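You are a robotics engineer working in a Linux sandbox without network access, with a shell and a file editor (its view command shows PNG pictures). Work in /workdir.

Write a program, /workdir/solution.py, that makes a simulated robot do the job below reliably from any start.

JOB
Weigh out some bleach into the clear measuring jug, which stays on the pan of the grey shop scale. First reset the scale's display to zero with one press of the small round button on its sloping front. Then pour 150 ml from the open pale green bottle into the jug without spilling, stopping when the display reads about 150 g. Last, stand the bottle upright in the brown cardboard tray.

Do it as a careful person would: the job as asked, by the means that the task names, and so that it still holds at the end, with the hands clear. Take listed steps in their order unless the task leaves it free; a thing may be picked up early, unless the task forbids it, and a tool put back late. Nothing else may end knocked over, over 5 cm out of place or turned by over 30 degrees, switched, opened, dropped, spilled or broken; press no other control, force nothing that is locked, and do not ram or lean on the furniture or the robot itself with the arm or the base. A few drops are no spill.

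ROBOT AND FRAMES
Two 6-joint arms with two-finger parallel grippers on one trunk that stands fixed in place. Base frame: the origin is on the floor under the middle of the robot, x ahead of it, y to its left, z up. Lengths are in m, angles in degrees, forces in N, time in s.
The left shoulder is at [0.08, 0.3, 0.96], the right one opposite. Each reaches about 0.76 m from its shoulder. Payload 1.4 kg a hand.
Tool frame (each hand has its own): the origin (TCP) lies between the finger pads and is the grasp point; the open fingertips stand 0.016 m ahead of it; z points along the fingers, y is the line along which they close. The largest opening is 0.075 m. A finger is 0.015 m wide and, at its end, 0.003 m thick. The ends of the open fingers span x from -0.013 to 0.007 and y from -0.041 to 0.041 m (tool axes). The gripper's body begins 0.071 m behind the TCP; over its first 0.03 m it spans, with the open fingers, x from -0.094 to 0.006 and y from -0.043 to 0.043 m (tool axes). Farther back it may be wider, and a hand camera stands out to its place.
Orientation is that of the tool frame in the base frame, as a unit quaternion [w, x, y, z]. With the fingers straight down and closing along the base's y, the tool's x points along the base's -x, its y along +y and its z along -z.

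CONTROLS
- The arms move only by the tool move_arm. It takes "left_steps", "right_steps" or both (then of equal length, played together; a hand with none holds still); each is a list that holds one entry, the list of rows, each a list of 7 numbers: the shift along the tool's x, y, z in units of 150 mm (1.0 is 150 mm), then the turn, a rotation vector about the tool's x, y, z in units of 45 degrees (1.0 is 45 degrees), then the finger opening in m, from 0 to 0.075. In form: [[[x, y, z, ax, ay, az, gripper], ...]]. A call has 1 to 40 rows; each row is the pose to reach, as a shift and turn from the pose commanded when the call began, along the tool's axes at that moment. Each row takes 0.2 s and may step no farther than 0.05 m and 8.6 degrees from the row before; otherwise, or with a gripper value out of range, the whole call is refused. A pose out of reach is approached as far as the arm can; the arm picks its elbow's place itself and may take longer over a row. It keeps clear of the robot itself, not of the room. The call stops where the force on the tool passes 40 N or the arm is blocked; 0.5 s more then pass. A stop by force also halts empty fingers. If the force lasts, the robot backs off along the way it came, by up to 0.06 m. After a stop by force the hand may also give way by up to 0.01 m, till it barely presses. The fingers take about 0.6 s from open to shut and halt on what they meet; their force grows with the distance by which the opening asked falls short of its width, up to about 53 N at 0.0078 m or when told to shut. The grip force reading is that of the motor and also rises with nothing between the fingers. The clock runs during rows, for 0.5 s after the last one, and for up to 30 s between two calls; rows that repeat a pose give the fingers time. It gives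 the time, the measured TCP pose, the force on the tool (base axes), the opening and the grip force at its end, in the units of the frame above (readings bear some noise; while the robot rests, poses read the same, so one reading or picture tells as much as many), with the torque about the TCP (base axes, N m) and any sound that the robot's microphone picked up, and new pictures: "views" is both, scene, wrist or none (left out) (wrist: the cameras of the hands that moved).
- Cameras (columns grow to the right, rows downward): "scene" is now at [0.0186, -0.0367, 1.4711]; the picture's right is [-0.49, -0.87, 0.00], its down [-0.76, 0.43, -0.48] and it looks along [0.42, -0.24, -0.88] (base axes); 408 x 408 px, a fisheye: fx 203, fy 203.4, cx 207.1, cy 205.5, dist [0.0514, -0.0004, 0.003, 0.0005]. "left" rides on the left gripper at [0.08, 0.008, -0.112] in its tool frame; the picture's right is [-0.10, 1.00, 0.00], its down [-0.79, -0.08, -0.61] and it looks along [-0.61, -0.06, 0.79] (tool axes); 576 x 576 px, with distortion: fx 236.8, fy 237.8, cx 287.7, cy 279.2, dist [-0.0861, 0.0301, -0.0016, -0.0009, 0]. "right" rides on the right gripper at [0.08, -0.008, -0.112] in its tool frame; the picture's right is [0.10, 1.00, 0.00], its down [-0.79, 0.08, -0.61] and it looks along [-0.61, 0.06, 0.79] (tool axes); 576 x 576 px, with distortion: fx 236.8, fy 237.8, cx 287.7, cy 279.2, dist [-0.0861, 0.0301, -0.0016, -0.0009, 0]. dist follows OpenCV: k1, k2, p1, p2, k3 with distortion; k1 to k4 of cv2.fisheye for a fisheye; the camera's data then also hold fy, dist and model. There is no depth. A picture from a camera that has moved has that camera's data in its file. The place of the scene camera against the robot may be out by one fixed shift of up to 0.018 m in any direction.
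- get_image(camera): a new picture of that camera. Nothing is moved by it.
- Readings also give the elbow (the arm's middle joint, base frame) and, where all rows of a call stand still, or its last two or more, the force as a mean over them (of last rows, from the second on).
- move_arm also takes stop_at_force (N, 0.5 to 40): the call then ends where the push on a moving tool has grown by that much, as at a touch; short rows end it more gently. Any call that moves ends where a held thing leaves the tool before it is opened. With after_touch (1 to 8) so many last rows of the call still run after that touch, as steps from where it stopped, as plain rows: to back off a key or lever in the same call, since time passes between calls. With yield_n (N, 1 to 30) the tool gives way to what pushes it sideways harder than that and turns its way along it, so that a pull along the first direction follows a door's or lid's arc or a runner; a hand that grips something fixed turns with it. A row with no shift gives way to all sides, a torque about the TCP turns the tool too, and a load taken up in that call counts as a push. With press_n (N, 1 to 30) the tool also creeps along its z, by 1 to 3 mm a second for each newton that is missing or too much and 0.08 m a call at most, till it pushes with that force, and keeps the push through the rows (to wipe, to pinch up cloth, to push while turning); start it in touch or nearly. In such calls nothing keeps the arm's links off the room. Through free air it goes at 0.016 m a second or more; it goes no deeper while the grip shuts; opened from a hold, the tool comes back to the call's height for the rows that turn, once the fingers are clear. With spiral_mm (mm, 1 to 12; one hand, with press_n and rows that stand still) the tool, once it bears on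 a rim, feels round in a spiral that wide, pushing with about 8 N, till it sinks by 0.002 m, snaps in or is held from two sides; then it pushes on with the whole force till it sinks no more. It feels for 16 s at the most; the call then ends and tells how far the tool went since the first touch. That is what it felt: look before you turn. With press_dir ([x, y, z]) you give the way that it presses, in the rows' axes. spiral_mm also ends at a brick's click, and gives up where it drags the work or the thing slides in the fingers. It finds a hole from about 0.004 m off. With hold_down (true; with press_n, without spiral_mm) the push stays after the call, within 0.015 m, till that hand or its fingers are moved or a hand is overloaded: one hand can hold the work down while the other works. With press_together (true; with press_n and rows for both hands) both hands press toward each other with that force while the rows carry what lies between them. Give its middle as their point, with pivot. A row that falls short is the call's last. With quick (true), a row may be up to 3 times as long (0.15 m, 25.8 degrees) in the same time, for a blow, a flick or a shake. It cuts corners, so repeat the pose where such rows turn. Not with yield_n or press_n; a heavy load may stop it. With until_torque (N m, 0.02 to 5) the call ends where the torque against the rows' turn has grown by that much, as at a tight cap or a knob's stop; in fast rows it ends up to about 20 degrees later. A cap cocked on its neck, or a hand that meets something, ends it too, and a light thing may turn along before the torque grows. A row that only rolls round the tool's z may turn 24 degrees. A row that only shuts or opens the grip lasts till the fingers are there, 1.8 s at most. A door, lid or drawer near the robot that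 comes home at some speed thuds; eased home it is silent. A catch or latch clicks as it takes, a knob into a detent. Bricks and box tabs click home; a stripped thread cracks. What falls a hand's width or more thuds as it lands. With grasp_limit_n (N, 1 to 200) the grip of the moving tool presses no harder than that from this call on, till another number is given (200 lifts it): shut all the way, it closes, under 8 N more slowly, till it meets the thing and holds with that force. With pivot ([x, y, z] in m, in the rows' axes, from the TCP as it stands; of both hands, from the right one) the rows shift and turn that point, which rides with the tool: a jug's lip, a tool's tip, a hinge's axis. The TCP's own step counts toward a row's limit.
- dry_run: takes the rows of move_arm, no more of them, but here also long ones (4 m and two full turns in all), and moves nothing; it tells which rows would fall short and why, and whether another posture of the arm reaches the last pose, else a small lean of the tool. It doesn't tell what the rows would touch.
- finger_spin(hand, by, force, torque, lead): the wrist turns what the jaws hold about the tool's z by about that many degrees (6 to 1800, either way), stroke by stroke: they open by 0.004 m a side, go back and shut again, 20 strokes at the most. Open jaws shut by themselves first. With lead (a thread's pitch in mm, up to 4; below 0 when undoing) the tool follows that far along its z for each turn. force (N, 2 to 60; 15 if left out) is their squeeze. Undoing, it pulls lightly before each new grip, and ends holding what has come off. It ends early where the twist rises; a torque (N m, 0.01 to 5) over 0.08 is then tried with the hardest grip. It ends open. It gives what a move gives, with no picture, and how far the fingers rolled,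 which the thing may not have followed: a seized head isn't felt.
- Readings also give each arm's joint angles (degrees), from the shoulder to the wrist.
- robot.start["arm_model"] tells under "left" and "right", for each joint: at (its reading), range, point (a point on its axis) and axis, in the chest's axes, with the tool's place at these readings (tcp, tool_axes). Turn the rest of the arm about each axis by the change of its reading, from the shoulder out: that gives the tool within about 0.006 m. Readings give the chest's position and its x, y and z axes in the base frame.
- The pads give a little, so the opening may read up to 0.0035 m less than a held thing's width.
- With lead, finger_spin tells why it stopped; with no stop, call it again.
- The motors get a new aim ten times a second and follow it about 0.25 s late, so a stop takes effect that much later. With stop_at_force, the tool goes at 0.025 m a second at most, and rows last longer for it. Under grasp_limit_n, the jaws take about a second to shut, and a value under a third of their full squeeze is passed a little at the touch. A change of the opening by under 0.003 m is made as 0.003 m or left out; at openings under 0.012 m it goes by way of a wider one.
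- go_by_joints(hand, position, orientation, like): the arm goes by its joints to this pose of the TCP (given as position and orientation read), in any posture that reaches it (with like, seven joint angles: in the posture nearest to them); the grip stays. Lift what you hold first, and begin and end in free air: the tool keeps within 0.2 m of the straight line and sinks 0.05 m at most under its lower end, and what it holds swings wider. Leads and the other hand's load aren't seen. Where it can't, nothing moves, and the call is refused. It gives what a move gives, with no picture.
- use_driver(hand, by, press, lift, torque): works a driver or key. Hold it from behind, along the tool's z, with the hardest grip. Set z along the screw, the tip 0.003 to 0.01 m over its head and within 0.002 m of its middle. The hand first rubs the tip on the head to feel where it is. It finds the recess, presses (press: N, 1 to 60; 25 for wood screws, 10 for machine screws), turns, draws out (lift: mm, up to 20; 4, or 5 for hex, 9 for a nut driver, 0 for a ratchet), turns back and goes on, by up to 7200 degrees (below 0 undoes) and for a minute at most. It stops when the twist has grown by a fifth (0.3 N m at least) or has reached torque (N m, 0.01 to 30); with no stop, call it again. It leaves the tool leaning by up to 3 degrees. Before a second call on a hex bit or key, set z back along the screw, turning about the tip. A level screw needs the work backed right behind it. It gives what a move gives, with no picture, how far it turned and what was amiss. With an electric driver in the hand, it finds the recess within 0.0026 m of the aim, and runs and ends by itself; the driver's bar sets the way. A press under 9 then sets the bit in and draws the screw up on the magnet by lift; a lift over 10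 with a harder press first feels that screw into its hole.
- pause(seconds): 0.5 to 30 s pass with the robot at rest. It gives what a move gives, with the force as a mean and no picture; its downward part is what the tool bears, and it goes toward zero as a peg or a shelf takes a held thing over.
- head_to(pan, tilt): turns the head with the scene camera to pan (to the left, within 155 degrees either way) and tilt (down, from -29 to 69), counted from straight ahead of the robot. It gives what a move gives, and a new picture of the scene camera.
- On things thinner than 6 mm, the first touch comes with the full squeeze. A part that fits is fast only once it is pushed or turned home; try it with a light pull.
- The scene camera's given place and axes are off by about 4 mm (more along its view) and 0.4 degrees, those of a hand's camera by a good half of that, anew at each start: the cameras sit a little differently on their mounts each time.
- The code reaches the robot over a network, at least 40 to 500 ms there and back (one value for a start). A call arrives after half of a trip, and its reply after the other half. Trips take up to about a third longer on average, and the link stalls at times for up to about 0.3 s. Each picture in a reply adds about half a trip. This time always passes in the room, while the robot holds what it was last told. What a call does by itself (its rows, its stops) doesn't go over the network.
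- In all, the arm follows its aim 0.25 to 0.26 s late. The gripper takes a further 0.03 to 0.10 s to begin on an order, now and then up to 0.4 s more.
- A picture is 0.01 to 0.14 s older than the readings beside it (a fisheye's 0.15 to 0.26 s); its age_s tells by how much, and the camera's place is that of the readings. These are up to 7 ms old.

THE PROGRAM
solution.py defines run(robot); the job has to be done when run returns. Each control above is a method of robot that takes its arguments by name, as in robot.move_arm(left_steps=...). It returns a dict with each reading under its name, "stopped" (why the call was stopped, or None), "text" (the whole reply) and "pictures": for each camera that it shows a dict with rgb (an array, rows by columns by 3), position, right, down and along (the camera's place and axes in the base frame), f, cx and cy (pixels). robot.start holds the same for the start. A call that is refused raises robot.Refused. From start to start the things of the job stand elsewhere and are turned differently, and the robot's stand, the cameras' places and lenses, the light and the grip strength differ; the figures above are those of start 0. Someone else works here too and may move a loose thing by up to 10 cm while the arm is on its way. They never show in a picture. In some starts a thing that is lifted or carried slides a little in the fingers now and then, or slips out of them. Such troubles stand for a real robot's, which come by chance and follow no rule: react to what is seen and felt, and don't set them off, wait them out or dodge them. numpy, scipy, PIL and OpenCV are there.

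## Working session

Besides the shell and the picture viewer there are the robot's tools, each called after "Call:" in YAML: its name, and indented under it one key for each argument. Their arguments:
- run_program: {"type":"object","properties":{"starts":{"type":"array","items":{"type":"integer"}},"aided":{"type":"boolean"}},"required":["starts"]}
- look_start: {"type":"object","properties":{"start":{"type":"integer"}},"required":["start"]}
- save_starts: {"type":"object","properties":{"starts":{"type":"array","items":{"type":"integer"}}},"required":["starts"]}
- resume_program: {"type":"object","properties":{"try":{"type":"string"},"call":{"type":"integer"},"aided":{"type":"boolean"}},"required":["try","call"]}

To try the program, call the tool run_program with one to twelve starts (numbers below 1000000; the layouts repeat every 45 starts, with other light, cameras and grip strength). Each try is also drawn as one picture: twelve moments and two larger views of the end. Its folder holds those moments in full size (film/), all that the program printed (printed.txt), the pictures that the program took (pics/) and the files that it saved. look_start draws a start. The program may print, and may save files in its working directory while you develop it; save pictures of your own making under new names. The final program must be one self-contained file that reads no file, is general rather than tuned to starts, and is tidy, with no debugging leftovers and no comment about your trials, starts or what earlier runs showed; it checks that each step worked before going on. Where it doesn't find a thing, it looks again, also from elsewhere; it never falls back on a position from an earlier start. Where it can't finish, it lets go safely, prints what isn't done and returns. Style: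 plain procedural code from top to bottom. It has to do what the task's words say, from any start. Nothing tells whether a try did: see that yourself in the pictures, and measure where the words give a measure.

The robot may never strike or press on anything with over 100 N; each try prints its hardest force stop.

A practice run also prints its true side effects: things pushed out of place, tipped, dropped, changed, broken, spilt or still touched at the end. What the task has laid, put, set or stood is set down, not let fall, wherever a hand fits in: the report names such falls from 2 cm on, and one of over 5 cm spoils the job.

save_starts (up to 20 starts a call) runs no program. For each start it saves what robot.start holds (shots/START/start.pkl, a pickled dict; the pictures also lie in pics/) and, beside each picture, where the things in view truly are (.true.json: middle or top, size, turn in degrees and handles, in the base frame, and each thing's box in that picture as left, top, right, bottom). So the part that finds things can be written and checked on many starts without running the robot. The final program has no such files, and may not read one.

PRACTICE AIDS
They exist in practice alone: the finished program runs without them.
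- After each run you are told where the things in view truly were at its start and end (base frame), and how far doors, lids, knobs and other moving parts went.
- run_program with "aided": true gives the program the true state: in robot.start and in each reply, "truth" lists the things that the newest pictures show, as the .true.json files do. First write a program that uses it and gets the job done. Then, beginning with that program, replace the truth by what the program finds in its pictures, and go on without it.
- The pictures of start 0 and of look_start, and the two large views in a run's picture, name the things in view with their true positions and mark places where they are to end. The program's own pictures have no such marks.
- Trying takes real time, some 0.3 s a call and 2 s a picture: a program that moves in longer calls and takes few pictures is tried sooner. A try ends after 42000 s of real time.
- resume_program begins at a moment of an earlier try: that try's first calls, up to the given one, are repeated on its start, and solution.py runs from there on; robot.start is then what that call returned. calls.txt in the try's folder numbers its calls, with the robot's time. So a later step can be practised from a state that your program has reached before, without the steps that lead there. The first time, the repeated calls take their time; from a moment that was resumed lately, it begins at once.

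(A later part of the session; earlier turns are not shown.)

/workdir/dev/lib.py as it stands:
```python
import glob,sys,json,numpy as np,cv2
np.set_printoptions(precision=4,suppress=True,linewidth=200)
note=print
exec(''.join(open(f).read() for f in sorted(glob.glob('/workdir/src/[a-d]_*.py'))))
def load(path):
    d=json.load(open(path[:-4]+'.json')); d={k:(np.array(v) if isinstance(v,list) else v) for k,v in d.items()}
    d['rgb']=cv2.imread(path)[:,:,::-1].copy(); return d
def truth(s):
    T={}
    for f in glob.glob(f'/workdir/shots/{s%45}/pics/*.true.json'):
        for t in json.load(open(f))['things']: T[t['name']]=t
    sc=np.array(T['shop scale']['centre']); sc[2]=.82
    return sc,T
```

```bash
cd /workdir && cat src/e_motion.py src/f_steps.py
```

```text
# Moving the arms

def pose_of(reply, hand):
    w, x, y, z = reply[hand + "_orientation"]
    return np.array(reply[hand + "_position"], float), Rotation.from_quat([x, y, z, w]).as_matrix()


def command(robot, hand, position, axes, speed=0.16, spin=35.0, rest=0, views="none"):
    """Ease the commanded pose to a new one, at a top speed in m/s and a top spin in degrees/s."""
    start, start_axes = aim[hand]
    shift, rotation = (position - start) @ start_axes, turn_of(start_axes.T @ axes)
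    seconds = 1.5 * max(np.linalg.norm(shift) / speed, np.linalg.norm(rotation) / spin)
    count = int(np.clip(np.ceil(seconds / 0.2), 1, 40 - rest))
    parts = np.minimum(np.arange(1, count + rest + 1) / count, 1)
    rows = np.outer(parts ** 2 * (3 - 2 * parts), np.r_[shift / 0.15, rotation / 45]).tolist()
    reply = robot.move_arm(**{hand + "_steps": [[row + [opening[hand]] for row in rows]]}, views=views)
    trace(reply, hand, position, axes)  #dev
    trouble = reply["stopped"] or next((key for key in reply if "out of reach" in key), None)
    if trouble:
        aim[hand], allowance[hand] = pose_of(reply, hand), np.zeros(6)
        raise RuntimeError(f"the {hand} arm stopped: {trouble}")
    aim[hand] = position, axes
    return reply


def go(robot, hand, position, axes, **options):
    """Move to a pose with the hand's present allowance, cut back to what the arm reaches."""
    axes = turn(allowance[hand][3:]) @ axes
    wrist = position + allowance[hand][:3] + axes @ WRIST - ARM_BASE[hand]
    stretch = wrist - 0.02 * unit(wrist * [1, 1, 0])
    allowance[hand] = allowance[hand] - np.r_[unit(stretch) * max(np.linalg.norm(stretch) - REACH, 0), 0, 0, 0]
    if np.linalg.norm(stretch) > REACH: note("CLAMP", np.linalg.norm(stretch) - REACH)  #dev
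    return command(robot, hand, position + allowance[hand][:3], axes, **options)


def shortfall(reply, hand, position, axes):
    reached, reached_axes = pose_of(reply, hand)
    return np.r_[position - reached, turn_of(axes @ reached_axes.T)]


def settle(robot, hand, position, axes, tolerance=0.005, **options):
    """Move to a pose, and correct the allowance till the readings agree with that pose."""
    reply = go(robot, hand, position, axes, **options)
    for _ in range(3):
        short = shortfall(reply, hand, position, axes)
        if np.linalg.norm(short[:3]) < tolerance and np.linalg.norm(short[3:]) < 1.5:
            break
        allowance[hand] = allowance[hand] + 0.9 * short
        reply = go(robot, hand, position, axes, speed=0.05)
    return reply


def carry(robot, hand, position, axes, speed=0.12):
    """Take the held bottle to a pose, and note the way."""
    reply = settle(robot, hand, position, axes, tolerance=0.01, speed=speed, spin=22.0)
    route[hand].append((position, axes))
    if not holds_bottle(reply, hand):
        raise RuntimeError("the bottle has left the fingers")
    return reply


def holds_bottle(reply, hand):
    return 0.05 < reply[hand + "_width"] < 0.07


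def set_fingers(robot, hand, width):
    opening[hand] = width
    return command(robot, hand, *aim[hand], rest=4)


def rest_arm(robot, hand):
    position, azimuth, pitch = REST[hand]
    allowance[hand] = np.zeros(6)
    go(robot, hand, np.array(position), tool_axes(azimuth, pitch))


def look(robot, camera):
    return robot.get_image(camera=camera)["pictures"][camera]


def look_around(robot, find, name):
    """Find a thing with the scene camera, turning the head where the first look fails."""
    for pan, tilt in ((0, 45), (15, 38), (-20, 50), (0, 30)):
        found = find(robot.head_to(pan=pan, tilt=tilt)["pictures"]["scene"])
        if found is not None:
            return found
    raise RuntimeError(f"{name} is not to be seen")


# Zeroing the scale

def watch_scale(robot, scale, raised=0.0):
    """Hold the left hand's camera where it sees the display and the jug, both clear of its fingers."""
    position, axes = scale + [-0.12, 0.17, 0.39 + raised], tool_axes(-35, 12)
    go(robot, "left", position, axes)
    pic = look(robot, "left")
    digits = find_digits(pic)
    if digits is not None:
        wanted = ray(pic, np.array([pic["cx"], pic["cy"] - 65]))
        swing = turn(np.clip(np.degrees(np.cross(wanted, ray(pic, digits))), -6, 6))
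        note("watch swing", turn_of(swing))  #dev
        go(robot, "left", pic["position"] + swing @ (position - pic["position"]), swing @ axes, rest=2)


def weigh(robot, scale):
    """The grams on the display once they stand still."""
    for raised in (-0.015, 0.01, None):
        last = None
        for _ in range(4):
            robot.pause(seconds=1.5)
            grams = read_display(look(robot, "left"), scale)
            if grams is not None and grams == last:
                return grams
            last = grams
        if raised is not None:
            watch_scale(robot, scale, raised)
    raise RuntimeError("the display can't be read")


def press_button(robot, scale):
    """Bring the right hand's shut fingertips onto the button and press till it clicks."""
    axes = tool_axes(15, 52)
    way, button = axes[:, 2], scale + BUTTON
    opening["right"] = 0.0

    def hand_at(gap):
        return button - gap * way - axes @ FINGERTIP

    for aside in (0.0, -0.04, 0.04):
        settle(robot, "right", hand_at(0.09) + aside * LEFT, axes, tolerance=0.01)
        found = find_button(look(robot, "right"), button, 0.055)
        if found is not None:
            break
    else:
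        raise RuntimeError("the scale's button is not to be seen")
    for gap in (0.045, 0.018):
        button = button if found is None else found
        settle(robot, "right", hand_at(gap), axes, tolerance=0.003, speed=0.08)
        found = find_button(look(robot, "right"), button, 0.015)
    button = button if found is None else found
    for gap in np.arange(0.009, -0.04, -0.003):
        reply = go(robot, "right", hand_at(gap), axes)
        if "click" in reply.get("heard", ""):
            break
        short = shortfall(reply, "right", hand_at(gap), axes)[:3]
        if gap > 0:
            allowance["right"][:3] += 0.7 * (short - (short @ way) * way)
    note("BUTTON error", button - scale - BUTTON, "gap", gap)  #dev
    go(robot, "right", hand_at(0.08), axes, speed=0.1)
    opening["right"] = OPEN
    rest_arm(robot, "right")


def zero_scale(robot, scale):
    """Press the button. It is pressed again only where the display shows that the press did not take."""
    watch_scale(robot, scale)
    for _ in range(3):
        press_button(robot, scale)
        if weigh(robot, scale) == 0 or weigh(robot, scale) == 0:
            return
    raise RuntimeError("the display does not go to zero")


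# Taking the bottle and setting it down

def take_bottle(robot, hand, waist):
    """Close in on the bottle under the hand's camera and grip its waist. Tells whether it is held."""
    azimuth, distance = bearing(hand, waist)
    level = tool_axes(azimuth, np.interp(distance, [0.71, 0.75], [GRASP_PITCH, 8]))
    forward, upright, search = turn(azimuth * UP) @ AHEAD, np.eye(3), 0.045
    standoff = waist - 0.14 * forward + 0.045 * UP, tool_axes(azimuth, 24)
    reply = settle(robot, hand, *standoff, tolerance=0.01)
    for gap in (0.09, 0.055, 0.025, 0.003, 0.003, 0.003):
        waist, fitted, share = fit_bottle(look(robot, hand), waist, upright, search)
        note("bottle", waist, fitted[:, 2], round(share, 2))  #dev
        if share < (0.55 if gap > 0.05 else 0.3):
            go(robot, hand, *standoff)
            return False
        if gap > 0.01:
            upright = turn(np.degrees(np.cross(UP, fitted[:, 2])))
        position, axes, search = waist - gap * upright @ forward, upright @ level, 0.016
        if np.linalg.norm(shortfall(reply, hand, position, axes)[:3]) < 0.006:
            break
        reply = settle(robot, hand, position, axes, speed=0.08)
    reply = set_fingers(robot, hand, 0.0)
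    note("GRIP", hand, reply[hand + "_width"])  #dev
    if not holds_bottle(reply, hand):
        set_fingers(robot, hand, OPEN)
        go(robot, hand, *standoff, speed=0.08)
        return False
    route[hand] = [(pose_of(reply, hand)[0], axes)]
    allowance[hand] = allowance[hand] + np.r_[0.04 * UP, -5 * axes[:, 1]]
    carry(robot, hand, route[hand][0][0] + 0.035 * UP, axes, speed=0.05)
    look(robot, hand)  #dev
    return True


def lower_bottle(robot, hand, position, axes):
    """Lower the held bottle, straight toward this place of the hand, till it stands. Gives the hand's place."""
    loaded, height, load = allowance[hand], aim[hand][0][2], 1.0
    for _ in range(30):
        height -= 0.008
        allowance[hand] = load * loaded
        allowance[hand][2] = height - position[2]
        reached = pose_of(go(robot, hand, position, axes, speed=0.05), hand)[0]
        load = np.clip((height - reached[2]) / max(loaded[2], 0.015), 0, 1)
        if reached[2] - height > 0.013:
            allowance[hand] = np.zeros(6)
            note("STALL", hand, reached - position)  #dev
            return reached
    raise RuntimeError("the bottle finds nothing to stand on")


def let_go(robot, hand, position, axes):
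    """Open the fingers and draw back from the standing bottle, raising the low camera first."""
    go(robot, hand, position - 0.004 * UP, axes, speed=0.05)
    set_fingers(robot, hand, OPEN)
    route.pop(hand)
    backward, raised = -unit(axes[:, 2] * [1, 1, 0]), axes @ turn(10 * LEFT)
    go(robot, hand, position + 0.025 * backward + 0.005 * UP, raised, speed=0.05, spin=15.0)
    go(robot, hand, position + 0.07 * backward + 0.025 * UP, raised, speed=0.08)
    go(robot, hand, position + 0.12 * backward + 0.09 * UP, raised)


def put_back(robot):
    """Stand the bottle, if it is still held, where it was taken from; else open the hand and draw it back."""
    for hand in list(route):
        position, axes = route[hand][0]
        if holds_bottle(robot.pause(seconds=0.5), hand):
            for pose in route[hand][:0:-1]:
                settle(robot, hand, *pose, tolerance=0.01, speed=0.1, spin=22.0)
            position = lower_bottle(robot, hand, position, axes)
        else:
            position, axes = pose_of(robot.pause(seconds=0.5), hand)
            allowance[hand] = np.zeros(6)
        let_go(robot, hand, position, axes)


def move_bottle_nearer(robot, scale, waist):
    """Carry the bottle in the left hand to the counter's front beside the scale, and stand it there."""
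    position, axes = route["left"][0]
    spot = position + (scale + [-0.14, 0.217, WAIST] - waist) * [1, 1, 0]
    spot[2] = max(position[2], waist[2])
    swung = turn((bearing("left", spot)[0] - bearing("left", position)[0]) * UP) @ axes
    carry(robot, "left", np.r_[position[0] - 0.01, max(position[1], spot[1] + 0.01), spot[2] + 0.035], axes)
    carry(robot, "left", spot + 0.035 * UP, swung)
    let_go(robot, "left", lower_bottle(robot, "left", spot, swung), swung)


def fetch_bottle(robot, scale):
    """Get the bottle into the right hand. Where that can't reach, the left hand first stands it nearer."""
    for _ in range(7):
        rest_arm(robot, "left")
        waist = look_around(robot, lambda pic: find_standing_bottle(pic, scale), "the standing bottle")
        note("WAIST", waist - scale)  #dev
        try:
            if waist[0] > scale[0] - 0.12 or bearing("right", waist)[1] > 0.735:
                if take_bottle(robot, "left", waist):
                    move_bottle_nearer(robot, scale, waist)
            elif take_bottle(robot, "right", waist):
                return
            else:
                rest_arm(robot, "right")
        except RuntimeError as trouble:
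            print(f"Taking the bottle anew, since {trouble}.")
            put_back(robot)
            rest_arm(robot, "right")
    raise RuntimeError("the bottle could not be taken")
```

```bash
cd /workdir && cat src/g_pour.py src/h_tray.py src/z_run.py dev/devtools.py
```

```text
# Pouring

def pouring_pose(rim, roll, swing=0.0):
    """The right hand's pose beside a jug's rim, rolled about its wrist's axis and swung away about the arm's base."""
    azimuth, distance = bearing("right", rim)
    axes = tool_axes(azimuth - 5, np.interp(distance, [0.62, 0.69], [2, -5]), -roll)
    position = rim + turn((azimuth - 5) * UP) @ [0.012, -0.055, 0.095] - axes @ ROLL_AXIS
    return ARM_BASE["right"] + turn(-swing * UP) @ (position - ARM_BASE["right"]), turn(-swing * UP) @ axes


def held_bottle(position, axes):
    """The mouth and the axes of the bottle in a hand with this pose."""
    held = axes @ tool_axes(0, GRASP_PITCH).T
    return position + axes @ HELD_WAIST + (MOUTH - WAIST) * held[:, 2], held


def see_mouth(robot, scale, rim, guess, axes):
    """The middles of the jug's rim and of the bottle's mouth, as the scene camera places them."""
    for pan, raised in ((0, None), (-8, 0.01), (8, -0.015), (0, 0.02)):
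        if raised is not None:
            watch_scale(robot, scale, raised)
        scene, side = robot.head_to(pan=pan, tilt=45)["pictures"]["scene"], look(robot, "left")
        found = find_jug(scene, scale)
        if found is not None and (rim is None or np.linalg.norm(found - rim) > 0.015):
            rim = found
        camera = None if rim is None else true_camera(side, scale, rim)
        mouth = None if camera is None else find_mouth({**side, **camera}, scene, guess, axes)
        if mouth is not None:
            return rim, mouth
    raise RuntimeError("the jug or the bottle's mouth is not to be seen")


def bring_over_jug(robot, scale):
    """Carry the bottle round the scale's front and bring its mouth over the jug under the cameras.

    Gives the place of the rim in terms of the right arm's readings, and the error of these readings.
    """
    position, axes = route["right"][0]
    carry(robot, "right", position + [-0.03, 0, 0.12], axes)
    for aside in (-0.02, -0.2):
        place = scale + [-0.21, aside, 0.29]
        carry(robot, "right", place, tool_axes(bearing("right", place)[0], 12))
    watch_scale(robot, scale)
    rim, error, target = None, np.zeros(3), scale + JUG_RIM
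    for swing in (13, 6, 0, 0, 0, 0):
        reply = carry(robot, "right", *pouring_pose(target, SAFE_ROLL, swing), speed=0.08)
        mouth, axes = held_bottle(*pose_of(reply, "right"))
        rim, seen = see_mouth(robot, scale, rim, mouth + error, axes)
        error, miss = seen - mouth, seen - held_bottle(*pouring_pose(rim, SAFE_ROLL, swing))[0]
        note("ALIGN", swing, "error", error, "miss", miss, "mouth-rim", seen - rim, true_mouth(robot, reply))  #dev
        if swing == 0 and np.linalg.norm(miss[:2]) < 0.01 and -0.008 < miss[2] < 0.025:
            return target, error
        target = rim - error
    raise RuntimeError("the bottle's mouth does not come over the jug")


def pour_once(robot, scale, rim, grams, roll):
    """Tilt the bottle under the display's lead, ever more slowly, and back as the weight nears its mark.

    Gives the roll at which it stopped.
    """
    times, weights, unread, step = [], [], 0, 0.0
    while roll < FULL_ROLL and unread < 2:
        roll += step
        reply = go(robot, "right", *pouring_pose(rim, roll), spin=20.0)
        shown = read_display(look(robot, "left"), scale, WEIGHTS[(WEIGHTS >= grams - 5) & (WEIGHTS <= grams + 50)])
        unread, step = (unread + 1 if shown is None else 0), 0.0
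        if shown is None:
            continue
        grams = shown
        times.append(reply["time"])
        weights.append(grams)
        if len(times) < 2:
            continue
        period = times[-1] - times[-2]
        recent = max(3, round(4 / period))
        rate, now = np.polyfit(np.array(times[-recent:]) - times[-1], weights[-recent:], 1)
        note("POUR t", times[-1], "roll", round(roll, 2), "g", grams, "rate", round(rate, 1), "now", round(now, 1))  #dev
        if grams >= WANTED or now + rate * (0.3 + period / 2) >= WANTED:
            break
        wanted_rate = np.clip((WANTED - now) / (3 + 2 * period), 2 / max(period, 1), 12)
        step = 1.8 if grams == 0 else np.clip((1.3 * wanted_rate - 0.3 * rate) * period / GRAMS_PER_DEGREE, -1, 1.2)
    go(robot, "right", *pouring_pose(rim, roll - 15), spin=40.0)
    return roll


def weigh_out(robot, scale, rim):
    """Pour, and top up, till the display stands at the wanted weight. Gives what it shows."""
    grams, roll = weigh(robot, scale), SAFE_ROLL + 8
    for _ in range(5):
        if grams >= WANTED or roll >= FULL_ROLL:
            break
        roll = pour_once(robot, scale, rim, grams, roll) - 2.5
        grams = weigh(robot, scale)
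        note("WEIGHED", grams, true_mouth(robot, None))  #dev
    return grams


# Putting the bottle away

def spot_in_tray(scale, tray):
    """The place for the bottle's foot, and the hand's azimuth, that keep the bottle and the camera off the walls."""
    middle, axes = tray
    best, choice = -np.inf, None
    for along, aside, swing in grid(np.linspace(-0.09, 0.09, 13), [-0.025, 0, 0.025], np.linspace(-30, 30, 7)):
        spot = middle + axes @ [along, aside, 0]
        azimuth, distance = bearing("right", spot)
        camera = spot - 0.14 * turn((azimuth + swing) * UP) @ AHEAD
        score = (3 * min(-beyond(tray, spot), 0.09) + min(abs(beyond(tray, camera)), 0.05) - 0.0003 * abs(swing)
                 - 10 * max(distance + 0.0012 * abs(swing) - 0.7, 0) - 5 * max(max(spot[1], camera[1]) - scale[1] + 0.24, 0))
        if score > best:
            best, choice = score, (spot, azimuth + swing)
    return choice


def stand_in_tray(robot, scale, error):
    """Stand the bottle in the tray. error is that of the right arm's readings."""
    for _ in range(4):
        carry(robot, "right", np.array([0.6, -0.5, 1.14]), tool_axes(-20, GRASP_PITCH - 4))
        tray = look_around(robot, lambda pic: find_tray(pic, scale), "the tray")
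        foot, azimuth = spot_in_tray(scale, tray)
        axes = tool_axes(azimuth, GRASP_PITCH)
        position = foot + (WAIST + 0.004) * UP - axes @ HELD_WAIST - error
        above = position + 0.11 * UP, axes
        carry(robot, "right", *above)
        if tray_has_moved(look(robot, "scene"), scale, tray):
            continue
        carry(robot, "right", position + 0.045 * UP, axes, speed=0.06)
        look(robot, "right")  #dev
        if not tray_has_moved(look(robot, "scene"), scale, tray):
            loaded, reached = allowance["right"], lower_bottle(robot, "right", position, axes)
            if reached[2] < position[2] + 0.035:
                let_go(robot, "right", reached, axes)
                return
            allowance["right"] = loaded
        carry(robot, "right", *above, speed=0.06)
    raise RuntimeError("the bottle finds no place in the tray")


def check_tray(robot, scale):
    """Take the arms away, and see that the bottle stands within the tray's walls."""
    go(robot, "right", np.array([0.38, -0.5, 1.1]), tool_axes(-32, 30))
    rest_arm(robot, "left")
    waist = look_around(robot, lambda pic: find_standing_bottle(pic, scale), "the standing bottle")
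    tray = look_around(robot, lambda pic: find_tray(pic, scale), "the tray")
    note("INSIDE", round(-beyond(tray, waist), 3))  #dev
    if beyond(tray, waist) > -0.015:
        raise RuntimeError("the bottle stands outside of the tray")


def run(robot):
    begin(robot)  #dev
    for hand in ("left", "right"):
        aim[hand], opening[hand], allowance[hand] = pose_of(robot.start, hand), OPEN, np.zeros(6)
    route.clear()
    to_do = ["zeroing the scale", "weighing out the bleach", "standing the bottle in the tray"]
    try:
        rest_arm(robot, "left")
        scale = look_around(robot, find_scale, "the scale")
        zero_scale(robot, scale)
        to_do.remove("zeroing the scale")

        fetch_bottle(robot, scale)
        rim, error = bring_over_jug(robot, scale)
        grams = weigh_out(robot, scale, rim)
        print(f"The display shows {grams} g.")
        if abs(grams - WANTED) <= 5:
            to_do.remove("weighing out the bleach")

        carry(robot, "right", *pouring_pose(rim, SAFE_ROLL))
        carry(robot, "right", *pouring_pose(rim, SAFE_ROLL, 13), speed=0.08)
        stand_in_tray(robot, scale, error)
        check_tray(robot, scale)
        to_do.remove("standing the bottle in the tray")
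    except (RuntimeError, robot.Refused) as trouble:
        print(f"Stopping, since {trouble}.")
        try:
            put_back(robot)
        except (RuntimeError, robot.Refused) as trouble:
            print(f"The bottle could not be put back, since {trouble}.")
    print("Not done: " + ", ".join(to_do) + "." if to_do else "The job is done.")
    finish()  #dev
import json as _json
np.set_printoptions(precision=3, suppress=True, linewidth=200)
_seen, _last, _log = {}, {}, []
_calls = [0]
def note(*a):
    line = " ".join(str(x) for x in a)
    _log.append(line)
    with open("log.txt", "a") as f: f.write(line + "\n")
def _truth(reply):
    for t in reply.get("truth") or []:
        if "centre" not in t: continue
        _last[t["name"]] = t
        state = np.r_[t["centre"], t.get("tilt", 0) / 1000]
        if t["name"] not in _seen or np.abs(state - _seen[t["name"]]).max() > 0.0025:
            _seen[t["name"]] = state
            note("   TRUTH", t["name"], t["centre"], "tilt", t.get("tilt"), "yaw", t.get("yaw"), {k: v for k, v in t.items() if k not in ("name", "centre", "tilt", "yaw", "box", "size", "handles")})
def true_mouth(robot, reply):
    return [(n[-6:], t["centre"], t.get("tilt"), t.get("yaw")) for n, t in _last.items() if "bottle" in n or "jug" in n]
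def begin(robot):
    _truth(robot.start)
    for name in ("move_arm", "get_image", "head_to", "pause"):
        def wrap(f):
            def g(**k):
                r = f(**k); _calls[0] += 1; _truth(r); return r
            return g
        try: setattr(robot, name, wrap(getattr(robot, name)))
        except Exception as e: print("nowrap", e)
def finish():
    print(" | ".join(l.split(" [(")[0][:40] for l in _log if l.split(" ")[0] in ("GRIP", "WEIGHED", "INSIDE", "STALL")))
def trace(reply, hand, position, axes):
    p, R = pose_of(reply, hand)
    extra = [(k, v) for k, v in reply.items() if "sound" in k or "hear" in k or "reach" in k]
    note(_calls[0], hand[0], "t", reply["time"], "p", p.round(3), "q", reply[hand + "_orientation"], "lag", ((p - position) * 1000).round(0), turn_of(R @ axes.T).round(1),
          "al", (allowance[hand] * [1000, 1000, 1000, 1, 1, 1]).round(0), "F", np.round(reply[hand + "_wrist_force"]), "w", reply[hand + "_width"], reply["stopped"] or "", extra or "")
```

```bash
cd /workdir && ls runs | tail -30 && cat tmp/t24.py && cat dev/inhand.py && ls runs/014*14* | head
```

```text
009_start2
010_start2
011_start2
011_start20
011_start33
012_start0
012_start1
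012_start10
012_start14
012_start17
012_start18
012_start21
012_start3
012_start32
012_start34
012_start5
012_start8
013_start17
013_start2
013_start33
014_start0
014_start14
014_start18
014_start20
014_start21
014_start25
014_start3
014_start5
014_start7
014_start8
exec(open('dev/lib.py').read())
import re
def toolpose(pic,hand):
    # tool pose from camera data
    s=1 if hand=='left' else -1
    C=np.array([[-0.10*s,1,0],[-0.79,-0.08*s,-0.61],[-0.61,-0.06*s,0.79]])
    U,_,V=np.linalg.svd(C); C=U@V
    R=camera_axes(pic).T@C
    return pic['position']-R@[.08,.008*s,-.112],R
for d in sorted(x[5:] for x in glob.glob("runs/014_start*")):
    fs=sorted(glob.glob(f'runs/{d}/pics/*_left.png')+glob.glob(f'runs/{d}/pics/*_right.png'))
    for f in fs:
        hand='left' if 'left' in f else 'right'
        pic=load(f); g=(greenness(pic)>.1).mean()
        if g<.045: continue
        p,R=toolpose(pic,hand)
        up=R@turn(-15*LEFT)@turn(-90*LEFT)
        w,a,s=fit_bottle(pic,p,up,0.03)
        print(f[5:],round(g,3),((w-p)@R*1000).round(1),(a[:,2]@R).round(3),round(s,2))
# bottle relative to the read hand while held: python3 dev/inhand.py RUN [start]
exec(open('/workdir/dev/lib.py').read())
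import re,ast
for d in sorted(glob.glob(f'/workdir/runs/{sys.argv[1]}_start{sys.argv[2] if len(sys.argv)>2 else "*"}')):
    s=int(d.split('start')[1]); b=None; hand=None; others={}; pre=[]; rel=[]; ws=[]; maxF=0
    for l in open(d+'/log.txt').read().splitlines():
        m=re.match(r'\s+TRUTH (.*?) (\[.*?\]) tilt (\S+) yaw (\S+)',l)
        if m and 'bottle' in m[1]:
            b=(np.array(ast.literal_eval(m[2])),float(m[3]),float(m[4]))
            if hand is None: pre.append((b[0].tolist(),b[1]))
        elif m: others.setdefault(m[1],[]).append(m[2])
        if l.startswith('GRIP'): hand=l.split()[1][0]
        if l.startswith('STALL'): rel.append(b and b[1])
        m=re.match(r'\d+ ([lr]) t (\S+) p \[(.*?)\] q (\[.*?\]).* F \[(.*?)\] w (\S+)(.*)',l)
        if m:
            if m[1]==hand and float(m[6])>.073: hand=None
            if m[1]==hand: ws.append(float(m[6]))
            if m[7].strip() and 'click' not in m[7]: print('   !!',l[:20],m[7])
    print(s,'lean at release',rel,'width',min(ws),max(ws),'moved others',{k:v for k,v in others.items() if len(v)>1},'free',pre)
calls.txt
film
film.png
log.txt
pics
printed.txt
solution.py
```

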